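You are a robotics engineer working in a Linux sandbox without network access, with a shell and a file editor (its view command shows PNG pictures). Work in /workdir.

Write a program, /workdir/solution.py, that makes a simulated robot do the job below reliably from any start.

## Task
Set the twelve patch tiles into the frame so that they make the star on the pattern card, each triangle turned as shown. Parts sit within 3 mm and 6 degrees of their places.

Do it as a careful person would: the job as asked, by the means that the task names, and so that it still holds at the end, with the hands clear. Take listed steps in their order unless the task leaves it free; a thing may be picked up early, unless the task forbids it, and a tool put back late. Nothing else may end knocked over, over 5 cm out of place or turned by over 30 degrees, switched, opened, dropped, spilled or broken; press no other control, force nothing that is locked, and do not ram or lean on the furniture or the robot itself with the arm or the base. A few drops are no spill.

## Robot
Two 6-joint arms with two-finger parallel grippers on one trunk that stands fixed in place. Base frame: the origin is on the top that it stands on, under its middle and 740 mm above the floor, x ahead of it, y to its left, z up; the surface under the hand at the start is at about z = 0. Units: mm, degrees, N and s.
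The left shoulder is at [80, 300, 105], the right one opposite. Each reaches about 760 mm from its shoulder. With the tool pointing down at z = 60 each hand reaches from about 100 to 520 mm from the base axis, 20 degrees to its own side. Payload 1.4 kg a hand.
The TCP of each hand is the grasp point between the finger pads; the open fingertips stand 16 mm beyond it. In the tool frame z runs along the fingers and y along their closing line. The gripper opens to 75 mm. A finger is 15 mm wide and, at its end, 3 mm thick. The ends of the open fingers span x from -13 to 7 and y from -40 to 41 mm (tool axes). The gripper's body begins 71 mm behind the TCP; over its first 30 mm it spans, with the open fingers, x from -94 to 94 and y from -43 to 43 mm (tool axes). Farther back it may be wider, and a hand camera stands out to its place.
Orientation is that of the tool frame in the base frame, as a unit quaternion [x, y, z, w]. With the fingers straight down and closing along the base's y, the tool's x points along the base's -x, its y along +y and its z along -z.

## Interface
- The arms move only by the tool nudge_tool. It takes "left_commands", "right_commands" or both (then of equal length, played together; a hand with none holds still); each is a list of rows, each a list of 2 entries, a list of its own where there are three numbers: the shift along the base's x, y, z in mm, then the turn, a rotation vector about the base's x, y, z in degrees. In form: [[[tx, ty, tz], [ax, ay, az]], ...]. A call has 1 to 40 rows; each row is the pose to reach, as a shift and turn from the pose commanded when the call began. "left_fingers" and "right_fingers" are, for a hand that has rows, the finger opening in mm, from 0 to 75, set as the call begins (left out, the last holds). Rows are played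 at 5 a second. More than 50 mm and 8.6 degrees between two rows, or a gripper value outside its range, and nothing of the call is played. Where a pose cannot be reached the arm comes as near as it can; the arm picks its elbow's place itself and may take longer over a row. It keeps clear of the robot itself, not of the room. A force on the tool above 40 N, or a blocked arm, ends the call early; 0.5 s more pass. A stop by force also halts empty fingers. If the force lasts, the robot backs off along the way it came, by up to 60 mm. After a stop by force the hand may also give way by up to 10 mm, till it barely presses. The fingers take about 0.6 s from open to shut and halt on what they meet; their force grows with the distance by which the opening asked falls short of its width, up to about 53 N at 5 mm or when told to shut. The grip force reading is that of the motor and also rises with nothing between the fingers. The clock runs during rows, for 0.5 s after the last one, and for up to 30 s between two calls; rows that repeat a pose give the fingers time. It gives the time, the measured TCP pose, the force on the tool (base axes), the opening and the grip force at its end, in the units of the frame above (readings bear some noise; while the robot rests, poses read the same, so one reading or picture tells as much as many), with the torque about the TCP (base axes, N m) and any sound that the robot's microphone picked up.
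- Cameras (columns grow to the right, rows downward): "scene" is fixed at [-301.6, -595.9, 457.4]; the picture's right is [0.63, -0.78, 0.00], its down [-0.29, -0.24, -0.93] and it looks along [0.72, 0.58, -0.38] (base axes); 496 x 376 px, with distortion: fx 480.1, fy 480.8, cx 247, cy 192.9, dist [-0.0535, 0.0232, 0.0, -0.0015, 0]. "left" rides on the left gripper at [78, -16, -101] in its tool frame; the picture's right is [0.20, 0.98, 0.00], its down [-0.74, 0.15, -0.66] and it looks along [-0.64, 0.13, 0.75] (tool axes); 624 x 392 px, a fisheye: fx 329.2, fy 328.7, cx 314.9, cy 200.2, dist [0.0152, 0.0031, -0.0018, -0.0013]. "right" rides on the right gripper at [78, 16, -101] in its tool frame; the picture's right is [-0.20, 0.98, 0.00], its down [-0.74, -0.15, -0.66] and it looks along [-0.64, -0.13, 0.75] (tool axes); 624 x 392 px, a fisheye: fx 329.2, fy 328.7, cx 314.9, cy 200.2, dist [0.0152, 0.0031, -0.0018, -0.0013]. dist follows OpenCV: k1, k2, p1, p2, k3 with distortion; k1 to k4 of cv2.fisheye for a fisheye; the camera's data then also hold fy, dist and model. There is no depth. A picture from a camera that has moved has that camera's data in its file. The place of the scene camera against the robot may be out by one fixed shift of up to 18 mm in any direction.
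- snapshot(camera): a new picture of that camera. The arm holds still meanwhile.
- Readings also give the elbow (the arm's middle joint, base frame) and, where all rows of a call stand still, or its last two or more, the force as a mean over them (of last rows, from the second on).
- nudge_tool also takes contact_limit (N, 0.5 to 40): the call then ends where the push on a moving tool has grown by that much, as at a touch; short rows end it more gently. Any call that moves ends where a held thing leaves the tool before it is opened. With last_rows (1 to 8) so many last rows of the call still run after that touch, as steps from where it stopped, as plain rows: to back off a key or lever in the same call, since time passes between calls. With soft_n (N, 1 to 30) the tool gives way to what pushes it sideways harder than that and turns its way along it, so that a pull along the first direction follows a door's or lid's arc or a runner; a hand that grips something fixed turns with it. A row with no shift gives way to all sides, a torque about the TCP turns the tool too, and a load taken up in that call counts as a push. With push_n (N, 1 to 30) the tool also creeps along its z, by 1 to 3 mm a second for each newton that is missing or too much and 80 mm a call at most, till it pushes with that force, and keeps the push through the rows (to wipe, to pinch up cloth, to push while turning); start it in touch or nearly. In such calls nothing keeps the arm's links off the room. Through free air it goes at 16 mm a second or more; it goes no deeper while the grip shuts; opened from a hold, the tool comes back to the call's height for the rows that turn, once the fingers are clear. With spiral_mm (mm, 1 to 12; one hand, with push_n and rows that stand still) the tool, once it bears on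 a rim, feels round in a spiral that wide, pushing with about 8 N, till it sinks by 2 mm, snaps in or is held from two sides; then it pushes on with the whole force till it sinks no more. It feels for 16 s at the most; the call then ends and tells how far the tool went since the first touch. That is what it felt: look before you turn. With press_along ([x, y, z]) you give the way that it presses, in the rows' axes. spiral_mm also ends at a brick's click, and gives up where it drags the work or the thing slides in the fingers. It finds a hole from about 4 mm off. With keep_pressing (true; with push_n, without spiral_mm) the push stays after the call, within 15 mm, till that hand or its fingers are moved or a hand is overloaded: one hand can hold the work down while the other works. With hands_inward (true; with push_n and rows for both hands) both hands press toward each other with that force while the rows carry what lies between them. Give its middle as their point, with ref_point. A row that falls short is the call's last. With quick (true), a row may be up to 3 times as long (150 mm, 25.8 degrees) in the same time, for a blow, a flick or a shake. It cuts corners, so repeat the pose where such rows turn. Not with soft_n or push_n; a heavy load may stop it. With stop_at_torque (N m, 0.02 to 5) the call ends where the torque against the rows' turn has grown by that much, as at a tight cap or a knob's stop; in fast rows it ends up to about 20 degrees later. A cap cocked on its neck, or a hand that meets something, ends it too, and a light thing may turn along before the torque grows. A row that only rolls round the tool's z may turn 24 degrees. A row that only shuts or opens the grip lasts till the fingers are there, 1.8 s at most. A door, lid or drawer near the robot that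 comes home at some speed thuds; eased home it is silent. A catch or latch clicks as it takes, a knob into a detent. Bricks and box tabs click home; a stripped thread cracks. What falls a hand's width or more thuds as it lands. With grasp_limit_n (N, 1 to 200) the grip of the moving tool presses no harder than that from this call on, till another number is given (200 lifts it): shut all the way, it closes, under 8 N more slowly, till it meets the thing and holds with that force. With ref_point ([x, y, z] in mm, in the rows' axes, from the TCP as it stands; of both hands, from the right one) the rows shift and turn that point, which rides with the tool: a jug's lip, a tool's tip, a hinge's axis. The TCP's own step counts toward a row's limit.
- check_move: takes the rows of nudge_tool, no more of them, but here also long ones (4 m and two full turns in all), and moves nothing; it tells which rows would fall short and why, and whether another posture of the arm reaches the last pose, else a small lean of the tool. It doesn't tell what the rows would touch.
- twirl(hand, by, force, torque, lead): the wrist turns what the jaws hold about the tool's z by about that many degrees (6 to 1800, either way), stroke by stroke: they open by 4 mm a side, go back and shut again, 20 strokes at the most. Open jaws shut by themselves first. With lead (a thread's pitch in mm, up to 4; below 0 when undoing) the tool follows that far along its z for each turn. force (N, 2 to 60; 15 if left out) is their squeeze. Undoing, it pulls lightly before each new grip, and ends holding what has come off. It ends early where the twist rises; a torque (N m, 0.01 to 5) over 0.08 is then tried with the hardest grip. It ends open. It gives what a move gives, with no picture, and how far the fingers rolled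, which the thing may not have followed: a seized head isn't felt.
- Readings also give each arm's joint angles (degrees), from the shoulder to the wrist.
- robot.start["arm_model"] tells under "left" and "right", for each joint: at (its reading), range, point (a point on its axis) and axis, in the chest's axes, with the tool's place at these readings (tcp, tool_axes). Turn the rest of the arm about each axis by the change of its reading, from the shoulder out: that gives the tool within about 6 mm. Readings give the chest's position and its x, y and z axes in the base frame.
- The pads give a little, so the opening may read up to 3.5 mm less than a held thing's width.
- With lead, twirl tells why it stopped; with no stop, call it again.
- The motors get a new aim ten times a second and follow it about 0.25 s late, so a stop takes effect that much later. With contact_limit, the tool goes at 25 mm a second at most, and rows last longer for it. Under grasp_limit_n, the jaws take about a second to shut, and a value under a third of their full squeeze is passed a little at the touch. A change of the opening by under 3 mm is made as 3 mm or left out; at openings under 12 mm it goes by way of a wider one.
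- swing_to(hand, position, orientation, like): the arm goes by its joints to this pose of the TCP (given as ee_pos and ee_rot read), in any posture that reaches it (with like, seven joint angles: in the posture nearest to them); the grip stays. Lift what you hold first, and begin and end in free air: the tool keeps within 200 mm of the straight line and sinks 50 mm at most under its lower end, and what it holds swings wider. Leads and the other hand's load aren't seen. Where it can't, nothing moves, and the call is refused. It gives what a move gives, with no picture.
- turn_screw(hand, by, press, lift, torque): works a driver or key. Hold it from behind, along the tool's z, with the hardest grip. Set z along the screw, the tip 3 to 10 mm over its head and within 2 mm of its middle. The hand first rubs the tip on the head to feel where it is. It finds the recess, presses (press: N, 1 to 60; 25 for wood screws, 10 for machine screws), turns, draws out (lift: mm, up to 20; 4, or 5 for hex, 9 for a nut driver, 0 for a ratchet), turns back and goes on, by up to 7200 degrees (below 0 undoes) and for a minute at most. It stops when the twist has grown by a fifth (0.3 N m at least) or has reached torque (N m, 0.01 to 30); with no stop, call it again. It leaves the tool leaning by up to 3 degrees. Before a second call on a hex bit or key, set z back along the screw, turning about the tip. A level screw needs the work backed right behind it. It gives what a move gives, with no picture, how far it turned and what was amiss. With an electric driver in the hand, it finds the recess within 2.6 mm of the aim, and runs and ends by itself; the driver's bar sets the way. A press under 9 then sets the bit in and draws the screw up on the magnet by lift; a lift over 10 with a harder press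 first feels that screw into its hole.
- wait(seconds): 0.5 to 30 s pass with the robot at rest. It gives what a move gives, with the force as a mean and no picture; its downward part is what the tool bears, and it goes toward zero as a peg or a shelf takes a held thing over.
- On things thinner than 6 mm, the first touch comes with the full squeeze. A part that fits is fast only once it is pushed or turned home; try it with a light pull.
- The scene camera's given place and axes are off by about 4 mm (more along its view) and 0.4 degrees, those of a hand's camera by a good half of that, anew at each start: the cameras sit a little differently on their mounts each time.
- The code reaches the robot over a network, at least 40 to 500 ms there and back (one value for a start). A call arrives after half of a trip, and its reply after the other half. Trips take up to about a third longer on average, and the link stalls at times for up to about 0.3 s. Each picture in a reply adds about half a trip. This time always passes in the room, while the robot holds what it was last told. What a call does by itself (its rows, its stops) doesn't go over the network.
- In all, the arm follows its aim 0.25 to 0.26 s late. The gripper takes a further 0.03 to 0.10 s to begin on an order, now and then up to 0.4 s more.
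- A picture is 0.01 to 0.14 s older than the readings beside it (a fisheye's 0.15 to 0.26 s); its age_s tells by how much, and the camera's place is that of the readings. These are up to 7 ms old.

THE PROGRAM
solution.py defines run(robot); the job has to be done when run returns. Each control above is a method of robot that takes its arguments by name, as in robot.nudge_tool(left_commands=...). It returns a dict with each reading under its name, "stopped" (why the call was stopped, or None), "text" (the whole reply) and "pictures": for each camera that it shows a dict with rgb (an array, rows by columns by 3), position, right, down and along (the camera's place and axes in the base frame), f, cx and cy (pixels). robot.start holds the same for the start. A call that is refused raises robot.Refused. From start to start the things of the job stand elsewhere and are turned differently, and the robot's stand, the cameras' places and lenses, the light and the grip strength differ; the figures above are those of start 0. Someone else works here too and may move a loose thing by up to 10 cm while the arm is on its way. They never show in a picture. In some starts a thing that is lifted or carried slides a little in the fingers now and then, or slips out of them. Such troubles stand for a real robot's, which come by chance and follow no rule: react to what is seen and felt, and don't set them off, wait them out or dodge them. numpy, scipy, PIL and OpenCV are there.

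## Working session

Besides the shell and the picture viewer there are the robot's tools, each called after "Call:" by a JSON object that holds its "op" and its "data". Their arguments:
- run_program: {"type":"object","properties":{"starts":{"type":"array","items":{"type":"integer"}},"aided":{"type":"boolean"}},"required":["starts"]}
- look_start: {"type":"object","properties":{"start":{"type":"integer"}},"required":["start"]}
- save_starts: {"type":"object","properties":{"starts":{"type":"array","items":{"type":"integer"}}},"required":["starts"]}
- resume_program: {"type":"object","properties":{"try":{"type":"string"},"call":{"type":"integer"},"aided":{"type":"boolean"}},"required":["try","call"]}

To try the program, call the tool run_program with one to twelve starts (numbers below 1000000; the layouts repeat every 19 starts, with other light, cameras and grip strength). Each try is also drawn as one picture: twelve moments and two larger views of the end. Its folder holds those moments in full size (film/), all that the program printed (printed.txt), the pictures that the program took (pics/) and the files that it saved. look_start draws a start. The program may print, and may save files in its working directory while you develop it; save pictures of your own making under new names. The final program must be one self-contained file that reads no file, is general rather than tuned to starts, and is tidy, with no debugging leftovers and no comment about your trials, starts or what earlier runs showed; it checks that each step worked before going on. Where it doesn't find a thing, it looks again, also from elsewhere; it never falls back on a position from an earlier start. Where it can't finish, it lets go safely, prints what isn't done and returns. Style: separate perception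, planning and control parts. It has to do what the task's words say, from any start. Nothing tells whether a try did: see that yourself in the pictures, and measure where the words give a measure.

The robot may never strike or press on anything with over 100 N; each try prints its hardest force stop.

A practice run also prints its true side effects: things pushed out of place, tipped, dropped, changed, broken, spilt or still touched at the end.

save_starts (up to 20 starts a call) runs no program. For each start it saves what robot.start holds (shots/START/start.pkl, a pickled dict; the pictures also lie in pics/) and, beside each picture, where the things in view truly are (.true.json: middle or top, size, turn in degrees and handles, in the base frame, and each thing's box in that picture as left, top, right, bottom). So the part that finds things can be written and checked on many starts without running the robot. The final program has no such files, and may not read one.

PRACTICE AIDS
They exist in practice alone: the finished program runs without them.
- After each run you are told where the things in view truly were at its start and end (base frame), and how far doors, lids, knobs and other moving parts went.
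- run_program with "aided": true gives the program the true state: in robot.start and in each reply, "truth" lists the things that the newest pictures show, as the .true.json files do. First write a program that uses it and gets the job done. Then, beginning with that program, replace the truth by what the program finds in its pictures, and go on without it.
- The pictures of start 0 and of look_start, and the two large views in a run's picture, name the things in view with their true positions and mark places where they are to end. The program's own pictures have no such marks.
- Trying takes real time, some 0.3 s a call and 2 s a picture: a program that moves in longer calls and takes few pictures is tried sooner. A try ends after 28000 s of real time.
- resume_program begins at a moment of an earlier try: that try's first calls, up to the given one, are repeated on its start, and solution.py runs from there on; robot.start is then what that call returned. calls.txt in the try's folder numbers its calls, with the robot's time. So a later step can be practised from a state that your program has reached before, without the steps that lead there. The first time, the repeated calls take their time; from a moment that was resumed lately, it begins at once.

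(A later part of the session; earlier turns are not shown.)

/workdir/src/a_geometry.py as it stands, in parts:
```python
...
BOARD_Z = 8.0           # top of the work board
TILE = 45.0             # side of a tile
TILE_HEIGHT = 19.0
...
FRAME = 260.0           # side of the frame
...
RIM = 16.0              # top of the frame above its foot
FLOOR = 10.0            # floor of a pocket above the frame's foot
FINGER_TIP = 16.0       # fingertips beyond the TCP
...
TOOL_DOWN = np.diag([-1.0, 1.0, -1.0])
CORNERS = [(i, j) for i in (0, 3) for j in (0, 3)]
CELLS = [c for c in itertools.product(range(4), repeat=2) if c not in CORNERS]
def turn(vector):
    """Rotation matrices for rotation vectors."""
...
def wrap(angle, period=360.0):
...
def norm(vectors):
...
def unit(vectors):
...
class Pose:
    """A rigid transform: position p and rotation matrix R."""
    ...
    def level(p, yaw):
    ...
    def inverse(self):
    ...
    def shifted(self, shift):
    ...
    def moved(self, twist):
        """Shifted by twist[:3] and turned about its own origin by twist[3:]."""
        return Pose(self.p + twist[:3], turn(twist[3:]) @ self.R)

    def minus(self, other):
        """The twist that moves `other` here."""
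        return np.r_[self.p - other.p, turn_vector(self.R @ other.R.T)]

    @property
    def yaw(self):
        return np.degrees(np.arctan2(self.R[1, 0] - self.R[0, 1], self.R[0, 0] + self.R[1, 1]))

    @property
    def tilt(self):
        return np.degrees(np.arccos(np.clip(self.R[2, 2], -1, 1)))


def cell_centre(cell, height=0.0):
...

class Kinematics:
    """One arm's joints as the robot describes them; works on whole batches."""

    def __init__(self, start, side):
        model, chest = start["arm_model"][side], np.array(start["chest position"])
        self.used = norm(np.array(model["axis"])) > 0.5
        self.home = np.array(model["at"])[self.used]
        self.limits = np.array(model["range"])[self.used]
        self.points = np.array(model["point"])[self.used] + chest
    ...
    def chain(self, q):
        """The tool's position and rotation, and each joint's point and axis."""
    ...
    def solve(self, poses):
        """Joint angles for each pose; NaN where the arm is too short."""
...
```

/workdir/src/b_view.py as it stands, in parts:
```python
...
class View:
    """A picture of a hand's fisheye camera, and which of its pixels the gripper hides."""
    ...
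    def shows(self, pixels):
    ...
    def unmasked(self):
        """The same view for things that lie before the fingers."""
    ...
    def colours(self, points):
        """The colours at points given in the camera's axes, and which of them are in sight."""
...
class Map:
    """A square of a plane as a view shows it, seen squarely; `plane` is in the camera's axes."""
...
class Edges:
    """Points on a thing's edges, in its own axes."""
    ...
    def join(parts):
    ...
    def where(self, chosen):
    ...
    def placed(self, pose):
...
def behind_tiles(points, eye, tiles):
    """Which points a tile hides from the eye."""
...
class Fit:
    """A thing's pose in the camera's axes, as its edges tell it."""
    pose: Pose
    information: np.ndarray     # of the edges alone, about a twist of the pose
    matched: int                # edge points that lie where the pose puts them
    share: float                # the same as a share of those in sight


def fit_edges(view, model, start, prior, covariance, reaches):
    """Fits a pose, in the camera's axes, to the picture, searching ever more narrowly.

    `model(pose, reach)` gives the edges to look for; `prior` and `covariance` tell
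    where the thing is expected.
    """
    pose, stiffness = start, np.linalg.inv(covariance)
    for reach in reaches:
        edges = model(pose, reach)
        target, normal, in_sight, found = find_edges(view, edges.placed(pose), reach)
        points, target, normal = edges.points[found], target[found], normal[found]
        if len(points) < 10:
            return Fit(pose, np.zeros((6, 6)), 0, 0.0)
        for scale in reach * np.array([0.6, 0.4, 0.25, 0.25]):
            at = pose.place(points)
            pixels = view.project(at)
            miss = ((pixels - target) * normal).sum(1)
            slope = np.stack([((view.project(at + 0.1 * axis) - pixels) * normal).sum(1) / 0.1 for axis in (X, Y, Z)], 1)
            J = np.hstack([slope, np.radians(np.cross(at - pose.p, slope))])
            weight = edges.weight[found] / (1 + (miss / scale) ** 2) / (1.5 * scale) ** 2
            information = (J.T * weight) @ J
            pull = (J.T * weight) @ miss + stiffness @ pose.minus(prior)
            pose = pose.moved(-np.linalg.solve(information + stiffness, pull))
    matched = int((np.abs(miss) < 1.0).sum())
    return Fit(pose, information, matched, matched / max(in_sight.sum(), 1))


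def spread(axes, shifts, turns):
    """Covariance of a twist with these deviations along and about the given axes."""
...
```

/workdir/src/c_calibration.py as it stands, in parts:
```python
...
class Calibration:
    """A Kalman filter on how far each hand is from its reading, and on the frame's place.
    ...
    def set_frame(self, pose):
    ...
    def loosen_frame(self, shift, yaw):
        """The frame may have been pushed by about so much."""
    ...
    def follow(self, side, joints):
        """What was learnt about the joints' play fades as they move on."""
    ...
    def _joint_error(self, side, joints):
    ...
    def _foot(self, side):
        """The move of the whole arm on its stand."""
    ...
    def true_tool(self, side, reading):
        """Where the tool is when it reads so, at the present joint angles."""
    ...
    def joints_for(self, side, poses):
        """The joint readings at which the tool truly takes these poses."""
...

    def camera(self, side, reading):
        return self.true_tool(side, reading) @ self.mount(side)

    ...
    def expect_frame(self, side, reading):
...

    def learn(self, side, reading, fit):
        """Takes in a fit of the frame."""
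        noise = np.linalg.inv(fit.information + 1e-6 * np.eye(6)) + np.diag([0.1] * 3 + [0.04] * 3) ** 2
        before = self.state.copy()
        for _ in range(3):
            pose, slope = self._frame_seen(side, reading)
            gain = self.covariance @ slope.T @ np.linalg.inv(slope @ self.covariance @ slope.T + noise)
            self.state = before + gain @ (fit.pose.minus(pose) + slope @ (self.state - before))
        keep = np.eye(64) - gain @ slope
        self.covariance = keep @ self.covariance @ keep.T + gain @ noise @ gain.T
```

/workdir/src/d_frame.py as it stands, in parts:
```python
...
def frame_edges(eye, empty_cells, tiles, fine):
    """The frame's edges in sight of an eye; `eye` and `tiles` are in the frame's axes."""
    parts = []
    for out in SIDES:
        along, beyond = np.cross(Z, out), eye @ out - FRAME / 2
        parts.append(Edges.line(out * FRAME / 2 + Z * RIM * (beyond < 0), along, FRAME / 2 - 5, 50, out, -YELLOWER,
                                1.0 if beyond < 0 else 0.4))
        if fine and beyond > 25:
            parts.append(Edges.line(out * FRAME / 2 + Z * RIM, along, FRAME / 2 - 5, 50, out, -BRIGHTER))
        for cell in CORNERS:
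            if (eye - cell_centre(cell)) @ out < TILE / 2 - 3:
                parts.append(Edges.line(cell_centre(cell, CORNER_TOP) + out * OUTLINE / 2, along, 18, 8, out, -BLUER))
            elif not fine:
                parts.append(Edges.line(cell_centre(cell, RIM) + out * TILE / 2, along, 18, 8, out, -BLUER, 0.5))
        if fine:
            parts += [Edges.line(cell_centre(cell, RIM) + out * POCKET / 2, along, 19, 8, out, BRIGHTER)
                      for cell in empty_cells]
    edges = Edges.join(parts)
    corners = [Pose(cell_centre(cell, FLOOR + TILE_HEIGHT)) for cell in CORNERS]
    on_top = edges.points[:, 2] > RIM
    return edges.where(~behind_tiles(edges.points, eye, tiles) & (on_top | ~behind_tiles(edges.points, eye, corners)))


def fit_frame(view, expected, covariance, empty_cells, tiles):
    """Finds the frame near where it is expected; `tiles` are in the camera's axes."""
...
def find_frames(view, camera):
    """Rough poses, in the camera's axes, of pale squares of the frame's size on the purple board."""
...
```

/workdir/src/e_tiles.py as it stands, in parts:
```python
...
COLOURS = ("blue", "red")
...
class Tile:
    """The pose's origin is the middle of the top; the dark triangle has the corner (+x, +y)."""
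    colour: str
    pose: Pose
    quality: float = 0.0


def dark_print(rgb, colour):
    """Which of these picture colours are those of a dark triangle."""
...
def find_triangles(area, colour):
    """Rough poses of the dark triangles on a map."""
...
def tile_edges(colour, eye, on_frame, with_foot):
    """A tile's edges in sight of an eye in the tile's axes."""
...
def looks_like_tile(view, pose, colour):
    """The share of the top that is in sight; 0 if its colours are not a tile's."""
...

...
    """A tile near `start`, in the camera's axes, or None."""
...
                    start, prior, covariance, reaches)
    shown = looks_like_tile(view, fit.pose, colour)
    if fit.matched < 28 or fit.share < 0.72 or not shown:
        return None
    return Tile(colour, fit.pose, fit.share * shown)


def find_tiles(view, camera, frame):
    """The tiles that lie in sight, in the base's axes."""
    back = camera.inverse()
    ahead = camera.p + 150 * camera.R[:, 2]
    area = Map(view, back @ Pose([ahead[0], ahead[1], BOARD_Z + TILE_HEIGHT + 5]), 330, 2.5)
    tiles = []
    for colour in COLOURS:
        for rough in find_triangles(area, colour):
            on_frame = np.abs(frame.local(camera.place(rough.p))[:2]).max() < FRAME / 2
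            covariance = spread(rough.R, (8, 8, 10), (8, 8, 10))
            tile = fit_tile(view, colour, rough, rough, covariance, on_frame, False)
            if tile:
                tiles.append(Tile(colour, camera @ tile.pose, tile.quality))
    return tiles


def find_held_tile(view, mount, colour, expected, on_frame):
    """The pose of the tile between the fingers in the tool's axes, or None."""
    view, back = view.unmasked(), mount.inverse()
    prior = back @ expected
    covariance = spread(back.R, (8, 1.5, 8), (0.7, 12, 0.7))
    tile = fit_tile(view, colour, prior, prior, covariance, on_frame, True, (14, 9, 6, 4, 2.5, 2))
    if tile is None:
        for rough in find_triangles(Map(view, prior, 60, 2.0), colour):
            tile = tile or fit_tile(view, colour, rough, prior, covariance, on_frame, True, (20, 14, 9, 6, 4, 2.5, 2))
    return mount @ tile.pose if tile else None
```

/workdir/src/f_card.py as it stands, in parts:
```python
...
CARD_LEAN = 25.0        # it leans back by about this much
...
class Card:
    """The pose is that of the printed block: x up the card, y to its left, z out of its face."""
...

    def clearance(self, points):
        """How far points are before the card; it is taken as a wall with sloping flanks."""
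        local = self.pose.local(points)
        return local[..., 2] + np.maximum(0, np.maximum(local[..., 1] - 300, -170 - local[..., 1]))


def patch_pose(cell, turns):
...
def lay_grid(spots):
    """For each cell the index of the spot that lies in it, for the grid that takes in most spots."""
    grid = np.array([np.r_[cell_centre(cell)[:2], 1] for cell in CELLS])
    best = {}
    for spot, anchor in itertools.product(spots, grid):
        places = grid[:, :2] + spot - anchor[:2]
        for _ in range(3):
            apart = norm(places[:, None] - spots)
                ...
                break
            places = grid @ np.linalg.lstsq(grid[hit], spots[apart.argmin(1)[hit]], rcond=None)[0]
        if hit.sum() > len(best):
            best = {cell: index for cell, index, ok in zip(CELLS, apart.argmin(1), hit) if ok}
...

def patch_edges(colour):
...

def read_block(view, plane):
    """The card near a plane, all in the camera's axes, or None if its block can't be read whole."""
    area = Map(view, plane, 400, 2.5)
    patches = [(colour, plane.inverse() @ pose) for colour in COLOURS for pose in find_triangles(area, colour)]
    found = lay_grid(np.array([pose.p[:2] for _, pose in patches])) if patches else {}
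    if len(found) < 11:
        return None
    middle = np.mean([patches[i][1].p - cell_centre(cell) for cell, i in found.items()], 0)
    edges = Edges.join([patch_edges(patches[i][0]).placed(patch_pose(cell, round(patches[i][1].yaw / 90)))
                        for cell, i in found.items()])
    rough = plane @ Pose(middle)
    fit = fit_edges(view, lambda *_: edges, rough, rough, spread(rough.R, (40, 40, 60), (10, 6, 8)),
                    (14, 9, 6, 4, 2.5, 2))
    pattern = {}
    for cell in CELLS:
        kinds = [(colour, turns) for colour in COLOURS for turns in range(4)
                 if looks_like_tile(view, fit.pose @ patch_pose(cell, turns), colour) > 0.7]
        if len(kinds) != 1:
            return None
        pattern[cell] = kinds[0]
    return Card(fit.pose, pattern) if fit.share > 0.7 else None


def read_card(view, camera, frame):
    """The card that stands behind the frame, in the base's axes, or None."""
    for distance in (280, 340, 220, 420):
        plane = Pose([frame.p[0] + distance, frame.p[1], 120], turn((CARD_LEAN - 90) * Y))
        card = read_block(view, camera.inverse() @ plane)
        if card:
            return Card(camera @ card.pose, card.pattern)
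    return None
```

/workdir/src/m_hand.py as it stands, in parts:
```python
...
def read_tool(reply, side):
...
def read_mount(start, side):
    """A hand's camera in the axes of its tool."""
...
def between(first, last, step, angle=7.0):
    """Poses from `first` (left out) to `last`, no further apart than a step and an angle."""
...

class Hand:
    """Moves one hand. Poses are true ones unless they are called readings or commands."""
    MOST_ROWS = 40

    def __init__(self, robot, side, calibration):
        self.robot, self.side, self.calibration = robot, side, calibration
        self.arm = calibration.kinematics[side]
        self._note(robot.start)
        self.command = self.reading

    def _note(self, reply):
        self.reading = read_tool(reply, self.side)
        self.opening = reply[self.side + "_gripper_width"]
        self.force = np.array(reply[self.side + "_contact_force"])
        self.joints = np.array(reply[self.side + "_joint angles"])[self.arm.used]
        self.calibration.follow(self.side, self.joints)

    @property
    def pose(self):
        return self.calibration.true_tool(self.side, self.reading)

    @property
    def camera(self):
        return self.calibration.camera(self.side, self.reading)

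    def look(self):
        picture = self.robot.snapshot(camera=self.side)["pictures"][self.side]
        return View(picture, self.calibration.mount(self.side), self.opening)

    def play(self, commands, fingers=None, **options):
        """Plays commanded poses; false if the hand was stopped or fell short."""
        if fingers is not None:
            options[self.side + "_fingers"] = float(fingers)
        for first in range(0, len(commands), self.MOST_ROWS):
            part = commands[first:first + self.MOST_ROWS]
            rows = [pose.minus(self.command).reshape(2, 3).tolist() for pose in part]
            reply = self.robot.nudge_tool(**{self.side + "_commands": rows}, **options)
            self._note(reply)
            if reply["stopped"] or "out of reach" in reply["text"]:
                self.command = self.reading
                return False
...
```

View /tmp/m.png

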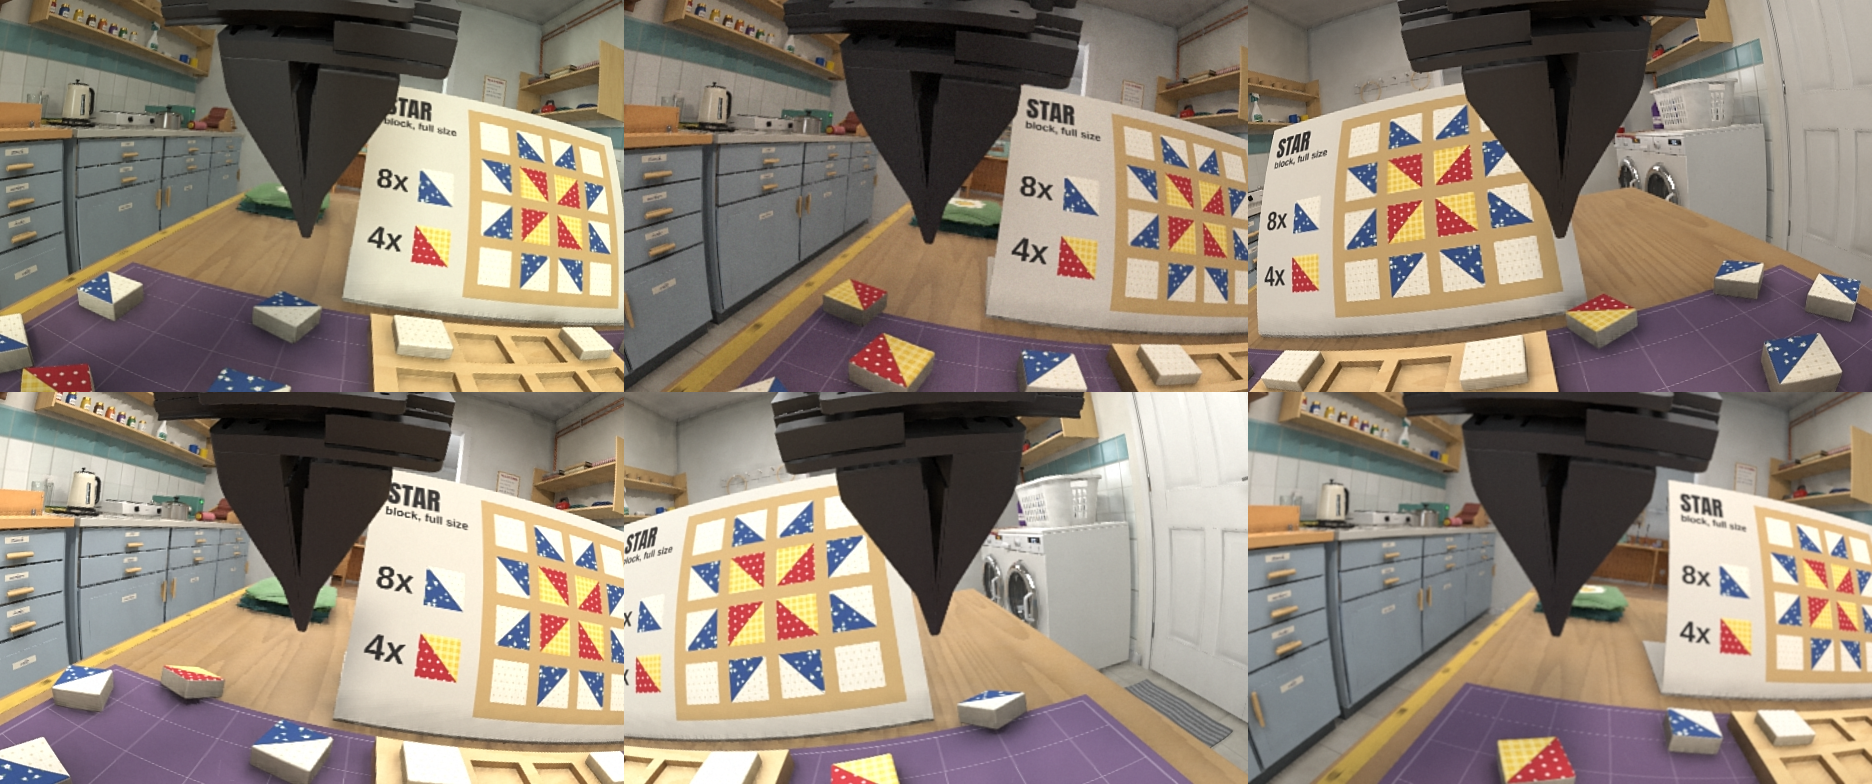

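```bash
cd /workdir && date && df -h . | tail -1 && python3 - <<'EOF'
p='src/f_card.py';s=open(p).read()
a=s.index('def read_block')
s=s[:a]+'''def read_block(view, plane):
    """The card near a plane, all in the camera's axes, with as many cells as can be read; or None."""
    area = Map(view, plane, 400, 2.5)
    patches = [(colour, plane.inverse() @ pose) for colour in COLOURS for pose in find_triangles(area, colour)]
    found = lay_grid(np.array([pose.p[:2] for _, pose in patches]))
    if not found:
        return None
    middle = np.mean([patches[i][1].p - cell_centre(cell) for cell, i in found.items()], 0)
    edges = Edges.join([patch_edges(patches[i][0]).placed(patch_pose(cell, round(patches[i][1].yaw / 90)))
                        for cell, i in found.items()])
    rough = plane @ Pose(middle)
    fit = fit_edges(view, lambda *_: edges, rough, rough, spread(rough.R, (40, 40, 60), (10, 6, 8)),
                    (14, 9, 6, 4, 2.5, 2))
    pattern = {}
    for cell in CELLS:
        kinds = [(colour, turns) for colour in COLOURS for turns in range(4)
                 if looks_like_tile(view, fit.pose @ patch_pose(cell, turns), colour) > 0.7]
        if len(kinds) == 1:
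            pattern[cell] = kinds[0]
    return Card(fit.pose, pattern) if fit.share > 0.7 else None


def read_card(view, camera, expected):
    """The best reading of a card that stands near the expected point, in the base's axes, or None."""
    best = None
    for further in (0, 60, -60, 140):
        plane = Pose(expected + further * X, turn((CARD_LEAN - 90) * Y))
        card = read_block(view, camera.inverse() @ plane)
        if card and (best is None or len(card.pattern) > len(best.pattern)):
            best = Card(camera @ card.pose, card.pattern)
            if best.complete:
                break
    return best


'''
s=s.replace('''    def clearance(self''','''    @property
    def complete(self):
        return len(self.pattern) == len(CELLS)

    def clearance(self''')
s=s.replace("if hit.sum() > len(best):","if hit.sum() > max(len(best), 5):")
open(p,'w').write(s)

p='src/e_tiles.py';s=open(p).read()
s=s.replace('''    quality: float = 0.0
''','''    distance: float = np.inf    # from how far it was seen
    seat: tuple = None          # the cell and the quarter turns, if it sits in a pocket
''')
a=s.index('def fit_tile')
s=s[:a]+'''def fit_tile(view, colour, start, prior, covariance, on_frame, with_foot, reaches=(9, 6, 4, 2.5, 2)):
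    """The pose of a tile near `start`, in the camera's axes, or None."""
    fit = fit_edges(view, lambda pose, _: tile_edges(colour, pose.inverse().p, on_frame, with_foot),
                    start, prior, covariance, reaches)
    sound = fit.matched >= 32 and fit.share > 0.72 and looks_like_tile(view, fit.pose, colour) > 0.6
    return fit.pose if sound else None


def find_tiles(view, camera, frame):
    """The tiles that lie in sight, in the base's axes."""
    ahead = camera.p + 150 * camera.R[:, 2]
    area = Map(view, camera.inverse() @ Pose([ahead[0], ahead[1], BOARD_Z + TILE_HEIGHT + 5]), 300, 2.5)
    tiles = []
    for colour in COLOURS:
        for rough in find_triangles(area, colour):
            on_frame = over_frame(frame, camera.place(rough.p))
            pose = fit_tile(view, colour, rough, rough, spread(rough.R, (8, 8, 10), (8, 8, 10)), on_frame, False)
            if pose and not on_frame:
                pose = fit_tile(view, colour, pose, pose, spread(pose.R, (8, 8, 10), (8, 8, 10)), False, True,
                                (4, 2.5, 2)) or pose
            if pose:
                tiles.append(Tile(colour, camera @ pose, norm(pose.p)))
    return tiles


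def find_held_tile(view, mount, held, on_frame):
    """The pose, in the camera's axes, of the tile between the fingers, or None."""
    view, back = view.unmasked(), mount.inverse()
    prior, covariance = back @ held.pose, spread(back.R, (8, 1.5, 8), (0.7, 12, 0.7))
    pose = fit_tile(view, held.colour, prior, prior, covariance, on_frame, True, (14, 9, 6, 4, 2.5, 2))
    if pose is None:
        for rough in find_triangles(Map(view, prior, 60, 2.0), held.colour):
            pose = pose or fit_tile(view, held.colour, rough, prior, covariance, on_frame, True,
                                    (20, 14, 9, 6, 4, 2.5, 2))
    return pose


def plainly_gone(view, tile, camera, others):
    """Whether the picture shows a tile's place without its dark triangle."""
    ticks = np.linspace(-16, 16, 7)
    points = tile.pose.place([(x, y, 0) for x in ticks for y in ticks if x + y > 4])
    rgb, shown = view.colours(camera.local(points))
    shown &= ~behind_tiles(points, camera.p, others)
    near = norm(tile.pose.p - camera.p) < 300 and unit(tile.pose.local(camera.p))[2] > 0.5
    return near and shown.mean() > 0.9 and dark_print(rgb, tile.colour).mean() < 0.2


'''
open(p,'w').write(s)

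p='src/a_geometry.py';s=open(p).read()
s=s.replace('''class Kinematics:''','''def seated(cell, turns=0):
    """The pose, in the frame's axes, of a tile that sits in a pocket; its origin is the middle of its top."""
    return Pose.level(cell_centre(cell, FLOOR + TILE_HEIGHT), 90 * turns)


def over_frame(frame, point, border=0.0):
    return np.abs(frame.local(point)[:2]).max() < FRAME / 2 + border


def pointing_down(position, yaw, pitch=0.0):
    """A tool pose; with a positive pitch the fingers point away from the camera's side."""
    return Pose(position, turn(yaw * Z) @ turn(-pitch * Y) @ TOOL_DOWN)


class Kinematics:''')
open(p,'w').write(s)

p='src/d_frame.py';s=open(p).read()
s=s.replace("corners = [Pose(cell_centre(cell, FLOOR + TILE_HEIGHT)) for cell in CORNERS]","corners = [seated(cell) for cell in CORNERS]")
open(p,'w').write(s)

p='src/c_calibration.py';s=open(p).read()
s=s.replace('''    def learn(self, side, reading, fit):
        """Takes in a fit of the frame."""
        noise = np.linalg.inv(fit.information + 1e-6 * np.eye(6)) + np.diag([0.1] * 3 + [0.04] * 3) ** 2
        before = self.state.copy()
''','''    def surprise(self, side, reading, fit):
        """By how many standard deviations a fit of the frame differs from what was expected."""
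        pose, covariance = self.expect_frame(side, reading)
        miss = fit.pose.minus(pose)
        return np.sqrt(miss @ np.linalg.solve(covariance + fit.covariance, miss))

    def learn(self, side, reading, fit):
        """Takes in a fit of the frame."""
        noise, before = fit.covariance, self.state.copy()
''')
s=s.replace('''    def camera(self, side, reading):''','''    def poses_at(self, side, joints):
        """Where the tool truly is at these joint readings."""
        p, R, _, _ = self.kinematics[side].chain(joints + self._joint_error(side, joints))
        foot = self._foot(side)
        return [foot @ Pose(*both) for both in zip(p, R)]

    def camera(self, side, reading):''')
open(p,'w').write(s)

p='src/b_view.py';s=open(p).read()
s=s.replace('''    share: float                # the same as a share of those in sight
''','''    in_sight: int

    @property
    def share(self):
        return self.matched / max(self.in_sight, 1)

    @property
    def covariance(self):
        return np.linalg.inv(self.information + 1e-6 * np.eye(6)) + np.diag([0.1] * 3 + [0.04] * 3) ** 2
''')
s=s.replace("return Fit(pose, np.zeros((6, 6)), 0, 0.0)","return Fit(pose, np.zeros((6, 6)), 0, in_sight.sum())")
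s=s.replace('''    matched = int((np.abs(miss) < 1.0).sum())
    return Fit(pose, information, matched, matched / max(in_sight.sum(), 1))''','''    return Fit(pose, information, (np.abs(miss) < 1.0).sum(), in_sight.sum())''')
open(p,'w').write(s)
EOF
cat > src/g_world.py <<'EOF'
# =============================================================================
# Perception: what is known of the table
# =============================================================================

@dataclass
class Sight:
    """What one picture shows, in the base's axes; None for what it doesn't."""
    frame: Pose
    held: Pose
    tiles: list


class World:
    """The frame, the card and the tiles that lie about, kept up to date from the hands' pictures."""

    def __init__(self, calibration):
        self.calibration = calibration
        self.frame_known = False
        self.card = None
        self.tiles = []

    @property
    def frame(self):
        return self.calibration.frame

    def is_home(self, tile):
        return tile.seat is not None and self.card.pattern[tile.seat[0]] == (tile.colour, tile.seat[1])

    def open_cells(self):
        done = [tile.seat[0] for tile in self.tiles if self.is_home(tile)]
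        return [cell for cell in CELLS if cell not in done]

    def tiles_missing(self):
        wanted = [colour for colour, _ in self.card.pattern.values()]
        known = [tile.colour for tile in self.tiles]
        return sum(max(0, wanted.count(colour) - known.count(colour)) for colour in COLOURS)

    def tiles_over(self, cell):
        """The tiles that lie in or over a pocket."""
        pocket = self.frame @ seated(cell)
        ticks = np.linspace(-TILE / 2, TILE / 2, 5)
        top = [(x, y, 0) for x in ticks for y in ticks]
        return [tile for tile in self.tiles
                if np.abs(pocket.local(tile.pose.place(top))[:, :2]).max(1).min() < TILE / 2 + 3]

    def update(self, view, side, reading, held=None):
        """Takes in a picture; `held` is the tile in the fingers, in the tool's axes."""
        mount, camera = self.calibration.mount(side), self.calibration.camera(side, reading)
        in_hand, blocking = None, []
        if held:
            on_frame = over_frame(self.frame, self.calibration.true_tool(side, reading).p)
            in_hand = find_held_tile(view, mount, held, on_frame)
            blocking = [in_hand or mount.inverse() @ held.pose]
        frame = self._see_frame(view, side, reading, blocking)
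        camera = self.calibration.camera(side, reading)
        frame, in_hand = frame and camera @ frame, in_hand and camera @ in_hand
        tiles = self._see_tiles(view, camera, frame, [camera @ pose for pose in blocking]) if self.card else []
        return Sight(frame, in_hand, tiles)

    def _see_frame(self, view, side, reading, blocking):
        """The frame in the camera's axes, or None."""
        calibration, camera = self.calibration, self.calibration.camera(side, reading)
        if self.frame_known:
            expected, covariance = calibration.expect_frame(side, reading)
            fit = fit_frame(view, expected, covariance + spread(expected.R, (4, 4, 1), (0.3, 0.3, 1.5)),
                            [cell for cell in CELLS if not self.tiles_over(cell)],
                            blocking + [camera.inverse() @ tile.pose for tile in self.tiles])
            if fit.share > 0.7 and fit.matched > 100:
                if calibration.surprise(side, reading, fit) > 6:
                    if fit.matched < 180:
                        return None
                    calibration.loosen_frame(10, 3)
                self._learn_frame(side, reading, fit)
                return fit.pose
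            if fit.in_sight < 200:
                return None
        for rough in find_frames(view, camera):
            fit = fit_frame(view, rough, spread(rough.R, (30, 30, 15), (5, 5, 8)), [], blocking)
            if fit.share > 0.7 and fit.matched > 140:
                self._learn_frame(side, reading, fit, anew=True)
                return fit.pose
        return None

    def _learn_frame(self, side, reading, fit, anew=False):
        """Tiles that lie on the frame go along with it."""
        before = self.frame
        if anew:
            found = self.calibration.camera(side, reading) @ fit.pose
            self.calibration.set_frame(Pose.level([*found.p[:2], BOARD_Z], before.yaw + wrap(found.yaw - before.yaw, 90)))
            self.frame_known = True
        self.calibration.learn(side, reading, fit)
        for tile in self.tiles:
            if over_frame(before, tile.pose.p):
                tile.pose = self.frame @ before.inverse() @ tile.pose

    def _see_tiles(self, view, camera, frame, blocking):
        seen = [tile for tile in find_tiles(view, camera, self.frame) if self._credible(tile, camera, blocking)]
        for tile in seen:
            on_frame = over_frame(self.frame, tile.pose.p)
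            if on_frame:
                tile.seat = self._seat(tile, frame or self.frame, exact=frame is not None)
            same = [old for old in self.tiles if norm(old.pose.p[:2] - tile.pose.p[:2]) < 30
                    and (old.colour == tile.colour or abs(old.pose.p[2] - tile.pose.p[2]) < 12)]
            if all(self._outdates(tile, old) for old in same):
                self.tiles = [old for old in self.tiles if old not in same] + [tile]
        self.tiles = [tile for tile in self.tiles if tile in seen or not plainly_gone(
            view, tile, camera, blocking + [other.pose for other in self.tiles if other is not tile])]
        return seen

    def _credible(self, tile, camera, blocking):
        spots = tile.pose.place([(0, 0, 0), (12, 12, 0), (-12, -12, 0)])
        return (tile.distance < 380 and tile.pose.tilt < 45 and 8 < tile.pose.p[2] < 70
                and self.card.clearance(tile.pose.p) > 20
                and not any(norm(np.cross(unit(tile.pose.p - camera.p), held.p - camera.p)) < 20 for held in blocking)
                and not behind_tiles(spots, camera.p, blocking).any())

    @staticmethod
    def _outdates(new, old):
        """A sighting counts if it is about as near as the last one or shows that the tile has moved."""
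        change = new.pose.minus(old.pose)
        moved = norm(change[:2]) > 0.05 * new.distance or abs(change[5]) > 12 or new.colour != old.colour
        return moved or new.distance < max(1.25 * old.distance, 200)

    @staticmethod
    def _seat(tile, frame, exact):
        """The pocket in which a tile sits flat and its quarter turns, or None."""
        local = frame.inverse() @ tile.pose
        cell = min(CELLS, key=lambda cell: norm(local.p[:2] - cell_centre(cell)[:2]))
        turns = round(local.yaw / 90) % 4
        miss = local.minus(seated(cell, turns))
        slack = max(1.0, tile.distance / 220) ** 2 * (1.0 if exact else 1.5)
        flat = norm(miss[:2]) < 3 * slack and miss[2] < 3 * slack and local.tilt < 3.5 * slack and abs(miss[5]) < 4
        return (cell, turns) if flat else None


EOF
cat > src/j_plan.py <<'EOF'
# =============================================================================
# Planning
# =============================================================================

CARRY_Z = 52.0                      # nothing of the hand or its load goes lower on the way
GRASP_DEPTH = 10.5                  # of the fingertips below a tile's top
PITCHES = (0, 10, 18, 25, -15)      # leans of the tool with which a tile may be held
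OPENINGS = (66, 60, 54)
FINGER_ENDS = np.array([(x, y, FINGER_TIP) for x in (-13, 7) for y in (-36, 36)])
HAND_CORNERS = np.array([*FINGER_ENDS, *itertools.product((-94, 94), (-43, 43), (-71, -101)),
                         *itertools.product((100,), (-40, 40), (-85, -125)),
                         *itertools.product((-55, 55), (-55, 55), (-190,))])
TILE_CORNERS = np.array([*itertools.product((-TILE / 2, TILE / 2), (-TILE / 2, TILE / 2), (0, -TILE_HEIGHT))])


def grasp_pose(quarter, pitch):
    """The tool in the axes of a tile that it holds."""
    tool = pointing_down(0 * Z, 90 * quarter, pitch)
    tips = -Z * (GRASP_DEPTH - 10 * abs(np.sin(np.radians(pitch))))
    return tool.shifted(tips - tool.place([-2, 0, FINGER_TIP]))


GRASPS = [[grasp_pose(quarter, pitch) for pitch in PITCHES] for quarter in range(4)]


def lifted(tile):
    """A tile's pose when it has been raised to the carrying height."""
    return tile.shifted(tile.R[:, 2] * max(28.0, CARRY_Z + TILE_HEIGHT - tile.p[2]))


def box_distance(points, pose, size):
    """From points to a box whose top has this pose; negative inside."""
    half = np.array(size) / 2
    out = np.abs(pose.local(points) + half * Z) - half
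    return norm(np.maximum(out, 0)) + np.minimum(out.max(-1), 0)


@dataclass
class Move:
    """One hand takes a tile with a grasp and sets it into a pocket."""
    side: str
    tile: Tile
    grasp: Pose
    cell: tuple
    turns: int


class Planner:
    """Chooses which tile goes where with which hand and grasp, and the ways there."""
    NO_WAY = 1e3
    DETOUR = 30.0       # the cost of setting a tile down to take it anew

    def __init__(self, world):
        self.world, self.calibration = world, world.calibration
        self.sides = list(self.calibration.kinematics)
        self.shunned = []

    def shun(self, tool, cost):
        """A tool pose has given trouble."""
        self.shunned.append((tool, cost))

    def margins(self, side, tools):
        return self.calibration.kinematics[side].margin(self.calibration.joints_for(side, tools))

    def finger_room(self, tool, tile, opening):
        """How far the open fingers stay from what lies around a tile."""
        points = tool.place([(x, sign * y, z) for x in (-14, -3, 8) for sign in (-1, 1)
                             for y in (TILE / 2 + 1, opening / 2 + 4.5) for z in (FINGER_TIP, 4, -10)])
        frame = self.world.frame
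        others = [other.pose for other in self.world.tiles if other is not tile]
        others += [frame @ seated(cell) for cell in CORNERS]
        room = [box_distance(points, pose, (TILE, TILE, TILE_HEIGHT)).min() for pose in others
                if norm(pose.p - tool.p) < 110]
        if not over_frame(frame, tool.p):
            room.append(box_distance(points, frame.shifted(RIM * Z), (FRAME, FRAME, RIM)).min())
        return min(room, default=20.0)

    def opening_for(self, tool, tile):
        return next((width for width in OPENINGS if self.finger_room(tool, tile, width) > 3), OPENINGS[-1])

    def costs(self, pose, tile=None):
        """The cost of holding a tile at this pose, by hand, quarter and pitch."""
        tools = [at @ grasp for at in (pose, lifted(pose)) for row in GRASPS for grasp in row]
        shape = (2, 4, len(PITCHES))
        corners = np.array([tool.place(HAND_CORNERS) for tool in tools])
        card_room = self.world.card.clearance(corners).min(1).reshape(shape).min(0)
        common = (np.array(PITCHES) / 14) ** 2 + np.where(card_room < 12, self.NO_WAY, 0.0)
        for index, tool in zip(np.ndindex(shape[1:]), tools):
            if tile:
                room = self.finger_room(tool, tile, OPENINGS[-1])
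                common[index] += self.NO_WAY if room < -1.5 else 1.5 * max(0.0, 4 - room) ** 2
            common[index] += sum(cost for bad, cost in self.shunned
                                 if norm(tool.p - bad.p) < 15 and norm(tool.minus(bad)[3:]) < 5)
        costs = []
        for side in self.sides:
            axis = self.calibration.kinematics[side].points[0]
            margin = self.margins(side, tools).reshape(shape).min(0)
            cameras = np.array([tool.place(self.calibration.mounts[side].p) for tool in tools])
            base_room = norm((cameras - axis)[:, :2]).reshape(shape).min(0)
            across = -pose.p[1] * np.sign(axis[1])
            cost = common + 8 / np.maximum(margin, 1) + np.maximum(0, 105 - base_room) / 4 + max(0.0, across / 60)
            costs.append(np.where((margin < 3) | (base_room < 84) | (across > 200), self.NO_WAY, cost))
        return np.array(costs)

    def next_move(self, busy_side):
        """The next step of the cheapest way to fill the open cells with the known tiles, or None."""
        world = self.world
        over = {cell: world.tiles_over(cell) for cell in CELLS}
        pockets = {cell: self.costs(world.frame @ seated(cell)) for cell in CELLS}
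        pockets = {(cell, turns): np.roll(pockets[cell], -turns, 1) for cell in CELLS for turns in range(4)}
        steps = []
        for colour in COLOURS:
            tiles = [tile for tile in world.tiles if tile.colour == colour]
            goals = [(cell, turns) for cell, (wanted, turns) in world.card.pattern.items() if wanted == colour]
            if not tiles:
                continue
            routes = [[self._route(tile, pick, goal, pockets, over) for goal in goals]
                      for tile, pick in ((tile, self.costs(tile.pose, tile)) for tile in tiles)]
            pairs = zip(*linear_sum_assignment([[cost for cost, _ in row] for row in routes]))
            steps += [routes[i][j] for i, j in pairs]
        ready = [(cost, move) for cost, move in steps if move and all(t is move.tile for t in over[move.cell])]
        return max(ready, key=lambda step: self._urgency(*step, busy_side))[1] if ready else None

    def _route(self, tile, pick, goal, pockets, over):
        """The cost of bringing a tile to a goal, if need be by way of another seat, and the first step."""
        if tile.seat == goal:
            return -self.DETOUR, None
        stops = [stop for stop in pockets if stop[0] == goal[0] or all(t is tile for t in over[stop[0]])]
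        cost, stop = (pick + pockets[goal]).min(), goal
        if cost > self.DETOUR:
            cost, stop = min((cost, goal), *(((pick + pockets[stop]).min() + (pockets[stop] + pockets[goal]).min()
                                              + self.DETOUR, stop) for stop in stops))
        if cost >= self.NO_WAY:
            return self.NO_WAY, None
        side, quarter, pitch = np.unravel_index((pick + pockets[stop]).argmin(), pick.shape)
        return cost, Move(self.sides[side], tile, GRASPS[quarter][pitch], *stop)

    def _urgency(self, cost, move, busy_side):
        """Tiles astray on the frame come first, then the busy hand's, the far pockets before the near."""
        astray = over_frame(self.world.frame, move.tile.pose.p, 20) * (1000 + 10 * move.tile.pose.p[2])
        detour = self.world.card.pattern[move.cell] != (move.tile.colour, move.turns)
        return astray + 200 * detour + 100 * (move.side == busy_side) + 10 * move.cell[0] - cost

    def way(self, side, start, goal, load):
        """Tool poses from start to goal that keep above the tiles and before the card; None if out of reach."""
        corners = HAND_CORNERS if load is None else np.vstack([HAND_CORNERS, load.place(TILE_CORNERS)])
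        floor = max([CARRY_Z - 1] + [tile.pose.place(TILE_CORNERS)[:, 2].max() + 8 for tile in self.world.tiles])

        def cleared(tool):
            tool = tool.shifted(Z * max(0.0, floor - tool.place(corners)[:, 2].min()))
            room = self.world.card.clearance(tool.place(corners)).min() if self.world.card else np.inf
            return tool.shifted(-X * max(0.0, 12 - room))

        first, last = self.calibration.joints[side], self.calibration.joints_for(side, [goal])[0]
        if self.calibration.kinematics[side].margin(last) < 0.5:
            return None
        count = int(np.abs(last - first).max() / 4) + 1
        joints = first + np.linspace(0, 1, count + 1)[1:-1, None] * (last - first)
        return [cleared(tool) for tool in [start] + self.calibration.poses_at(side, joints)] + [goal]

    def outlook(self, side, position, yaw, pitch=0):
        """A tool pose for a look: as asked, or leaning outward or lower as the arm needs it."""
        tools = [pointing_down(np.array(position) - sink * Z, yaw, pitch + lean)
                 for sink, lean in ((0, 0), (0, 8), (20, 0), (20, 8), (0, 16), (20, 16), (20, 24))]
        for tool, margin in zip(tools, self.margins(side, tools)):
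            if margin > 2 and (not self.world.card or self.world.card.clearance(tool.place(HAND_CORNERS)).min() > 20):
                return tool
        return None


EOF
python3 - <<'EOF'
p='/workdir/src/m_hand.py';s=open(p).read()
a=s.index('class Hand')
s=s[:a]+'''class Hand:
    """Moves one hand. Poses are true ones unless they are called readings or commands."""
    MOST_ROWS = 40
    GRIP_FORCE = 25

    def __init__(self, robot, side, calibration):
        self.robot, self.side, self.calibration = robot, side, calibration
        self.arm = calibration.kinematics[side]
        self.sign = np.sign(self.arm.points[0, 1])
        self.held = None        # the tile in the fingers, in the tool's axes
        self._note(robot.start)
        self.command = self.reading

    def _note(self, reply):
        self.reading = read_tool(reply, self.side)
        self.opening = reply[self.side + "_gripper_width"]
        self.calibration.follow(self.side, np.array(reply[self.side + "_joint angles"])[self.arm.used])

    @property
    def pose(self):
        return self.calibration.true_tool(self.side, self.reading)

    @property
    def camera(self):
        return self.calibration.camera(self.side, self.reading)

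    @property
    def grips_tile(self):
        return TILE - 5 < self.opening < TILE + 2.5

    def look(self):
        picture = self.robot.snapshot(camera=self.side)["pictures"][self.side]
        return View(picture, self.calibration.mount(self.side), self.opening)

    def _rows(self, commands):
        return {self.side + "_commands": [pose.minus(self.command).reshape(2, 3).tolist() for pose in commands]}

    def _commands(self, poses, step):
        """Commands that lead through the poses along straight lines; None if one can't be reached."""
        joints = self.calibration.joints_for(self.side, poses)
        if np.isnan(joints).any():
            return None
        commands = [self.command]
        for q in joints:
            commands += between(commands[-1], self.arm.pose(q), step)
        return commands[1:]

    def _play(self, commands, fingers=None, **options):
        """False if the hand was stopped or fell short."""
        if fingers is not None:
            options[self.side + "_fingers"] = float(fingers)
        for first in range(0, len(commands), self.MOST_ROWS):
            part = commands[first:first + self.MOST_ROWS]
            reply = self.robot.nudge_tool(**self._rows(part), **options)
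            self._note(reply)
            if reply["stopped"] or "out of reach" in reply["text"]:
                self.command = self.reading
                return False
            self.command = part[-1]
        return True

    def can_follow(self, poses):
        """Whether the robot finds these poses in reach and clear of its own body."""
        commands = self._commands(poses, 400)
        return commands is not None and "fall short" not in self.robot.check_move(**self._rows(commands[-40:]))["text"]

    def move(self, poses, step=35.0, fingers=None, touching=False):
        """Moves through the poses. In free air the next move is reckoned from where this one ends."""
        commands = self._commands(poses, step)
        arrived = commands is not None and self._play(commands + commands[-1:], fingers)
        if not touching:
            self.command = self.reading
        return arrived

    def shut(self):
        self._play([self.command], 0, grasp_limit_n=self.GRIP_FORCE)

    def open(self, width):
        self._play([self.command] * 2, width)
        self.held = None

    def feel_for_pocket(self):
        """Presses down lightly and circles till the held tile sinks."""
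        self._play([self.command] * 2, push_n=8, spiral_mm=4, press_along=[0, 0, -1])
        self.command = self.reading


'''
open(p,'w').write(s)
EOF
cat > src/z_job.py <<'EOF'
# =============================================================================
# The job
# =============================================================================

class Job:
    """Looks, plans and carries tile after tile until the frame shows the card's pattern."""
    MOST_MOVES = 45
    RELEASE = 53        # opening that frees a tile between its neighbours

    def __init__(self, robot):
        sides = ("left", "right")
        calibration = Calibration({side: Kinematics(robot.start, side) for side in sides},
                                  {side: read_mount(robot.start, side) for side in sides})
        self.hands = {side: Hand(robot, side, calibration) for side in sides}
        self.world = World(calibration)
        self.planner = Planner(self.world)
        self.busy = None    # the hand that is away from its rest

    # ---- moving about ----

    def travel(self, hand, goal, fingers=None):
        """Brings a hand to a pose through free air; the other hand makes way first."""
        if self.busy not in (None, hand):
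            self.rest(self.busy)
        self.busy = hand
        for _ in range(3):
            way = goal and self.planner.way(hand.side, hand.pose, goal, hand.held and hand.held.pose)
            if way is None:
                return False
            hand.move(way, fingers=fingers)
            if hand.held and not hand.grips_tile:
                return False
            miss = hand.pose.minus(goal)
            if norm(miss[:3]) < 6 and norm(miss[3:]) < 4:
                return True
        return False

    def rest(self, hand):
        self.travel(hand, self.planner.outlook(hand.side, [280, hand.sign * 350, 115], hand.sign * 10))
        self.busy = None

    def look(self, hand):
        sight = self.world.update(hand.look(), hand.side, hand.reading, hand.held)
        if sight.held:
            hand.held.pose = hand.pose.inverse() @ sight.held
        return sight

    def look_from(self, hand, position, yaw, pitch=0):
        """Looks from a place, with shut fingers as they hide less; None if the hand can't get there."""
        if self.travel(hand, self.planner.outlook(hand.side, position, yaw, pitch), fingers=0):
            return self.look(hand)
        return None

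    # ---- finding things ----

    def find_frame(self, hand):
        """Looks till the frame has been seen from two places, which also tells where the hand truly is."""
        seen = 0
        for x, y, yaw in ((250, 150, -30), (320, 140, -80), (220, 100, -10), (300, 220, -50), (200, 170, -70)):
            sight = self.look_from(hand, [x, hand.sign * y, 125], hand.sign * yaw)
            seen += bool(sight and sight.frame)
            if seen == 2:
                break
        return seen > 0

    def read_card(self, hand):
        """Looks at the card past the fingers; a partial reading tells where to aim next."""
        block = self.world.frame.p * [1, 1, 0] + [260, -50, 135]
        for x, y, aside in ((260, 180, 30), (260, 180, 30), (230, 120, -33), (300, 220, 22), (240, 100, 40)):
            position = np.array([x, hand.sign * y, 150])
            way = block - position + 120 * X
            yaw = np.degrees(np.arctan2(way[1], way[0])) + hand.sign * aside
            if self.travel(hand, self.planner.outlook(hand.side, position, yaw, 40), fingers=0):
                card = read_card(hand.look(), hand.camera, block)
                if card and card.complete:
                    self.world.card = card
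                    return
                block = card.pose.p if card else block

    def survey(self, hand, thorough=False):
        """Looks over the hand's side of the table till no tile is missing."""
        places = [(290, -25, 0), (290, 15, 0), (200, 15, -10), (200, -35, -10)]
        if thorough:
            places += [(340, -50, 0), (360, -10, 10), (340, 30, 0), (240, -65, 0), (230, 50, 0), (160, -10, -20)]
        for radius, bearing, pitch in places:
            if self.world.tiles_missing():
                yaw = hand.sign * bearing
                position = hand.arm.points[0] * [1, 1, 0] + turn(yaw * Z) @ [radius, 0, 115]
                self.look_from(hand, position, yaw, pitch)

    def hands_in_turn(self):
        return sorted(self.hands.values(), key=lambda hand: hand is not self.busy)

    def inspect(self):
        """Looks afresh at every tile in the frame; true if all of them sit as the card shows."""
        for tile in self.world.tiles:
            tile.distance = np.inf
        for x, y, yaw in ((-50, 45, -10), (40, 45, -10), (-40, 10, -50), (50, 70, -60)):
            for hand in self.hands_in_turn():
                unsure = [tile for tile in self.world.tiles if tile.seat and tile.distance > 250]
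                if any(hand.sign * self.world.frame.local(tile.pose.p)[1] > 0 for tile in unsure):
                    self.look_from(hand, self.world.frame.place([x, hand.sign * y, 85]), hand.sign * yaw)
        return not self.world.open_cells()

    # ---- carrying a tile ----

    def sight_tile(self, hand, tile, within):
        """Looks, and gives the tile as it lies now if that is about where it was."""
        near = [seen for seen in self.look(hand).tiles if seen.colour == tile.colour
                and norm(seen.pose.p - tile.pose.p) < within and abs(seen.pose.minus(tile.pose)[5]) < 15]
        return near[0] if near else None

    def pick(self, hand, move):
        """Takes the move's tile and lifts it; gives the pose at which it lay, or None."""
        tool, above = move.tile.pose @ move.grasp, lifted(move.tile.pose) @ move.grasp
        if not (self.travel(hand, above, self.planner.opening_for(tool, move.tile)) and hand.can_follow([tool])):
            self.planner.shun(tool, Planner.NO_WAY / 2)
            return None
        tile = self.sight_tile(hand, move.tile, 25)
        if tile is None:
            self.planner.shun(tool, 10)
        if tile is None or (self.world.is_home(tile) and not self.world.is_home(move.tile)):
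            return None
        tool, above = tile.pose @ move.grasp, lifted(tile.pose) @ move.grasp
        opening = self.planner.opening_for(tool, tile)
        if abs(opening - hand.opening) > 3:
            hand.open(opening)
        near = tile.pose.shifted(18 * tile.pose.R[:, 2]) @ move.grasp
        if hand.move([near, near, tool], step=10) and self.close_on(hand, tile, move.grasp):
            self.world.tiles = [other for other in self.world.tiles if norm(other.pose.p - tile.pose.p) > 15]
            hand.move([above], step=12)
            return tile.pose
        self.planner.shun(tool, 10)
        hand.open(opening)
        hand.move([above], step=12)
        self.look(hand)
        return None

    def close_on(self, hand, tile, grasp):
        """Shuts the fingers, once they are seen to stand on either side of the tile."""
        tile = self.sight_tile(hand, tile, 12) or tile
        miss = hand.pose.minus(tile.pose @ grasp)
        if norm(miss[:3]) > 8:
            return False
        if abs(miss[2]) > 1.5 or norm(miss[:2]) > 4:
            hand.move([tile.pose @ grasp])
        hand.shut()
        if hand.grips_tile:
            hand.held = Tile(tile.colour, grasp.inverse())
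        return hand.grips_tile

    def line_up(self, hand, cell, turns):
        """Brings the held tile just over its pocket; gives the pose it will have in there, or None."""
        seat = self.world.frame @ seated(cell, turns)
        for attempt in range(7):
            if attempt == 0 or norm(hand.pose.place(hand.held.pose.p)[:2] - seat.p[:2]) > 12:
                arrived = self.travel(hand, lifted(seat) @ hand.held.pose.inverse())
            else:
                arrived = hand.move([seat.shifted(HOVER * Z) @ hand.held.pose.inverse()], step=10)
            if not (arrived and hand.grips_tile):
                return None
            sight = self.look(hand)
            if not (sight.frame and sight.held) or self.world.tiles_over(cell):
                return None
            seat = sight.frame @ seated(cell, turns)
            miss = sight.held.minus(seat)
            if abs(miss[2] - HOVER) < 3 and norm(miss[:2]) < 1.5 + 0.3 * attempt and norm(miss[3:]) < 1.5:
                return seat
        return None

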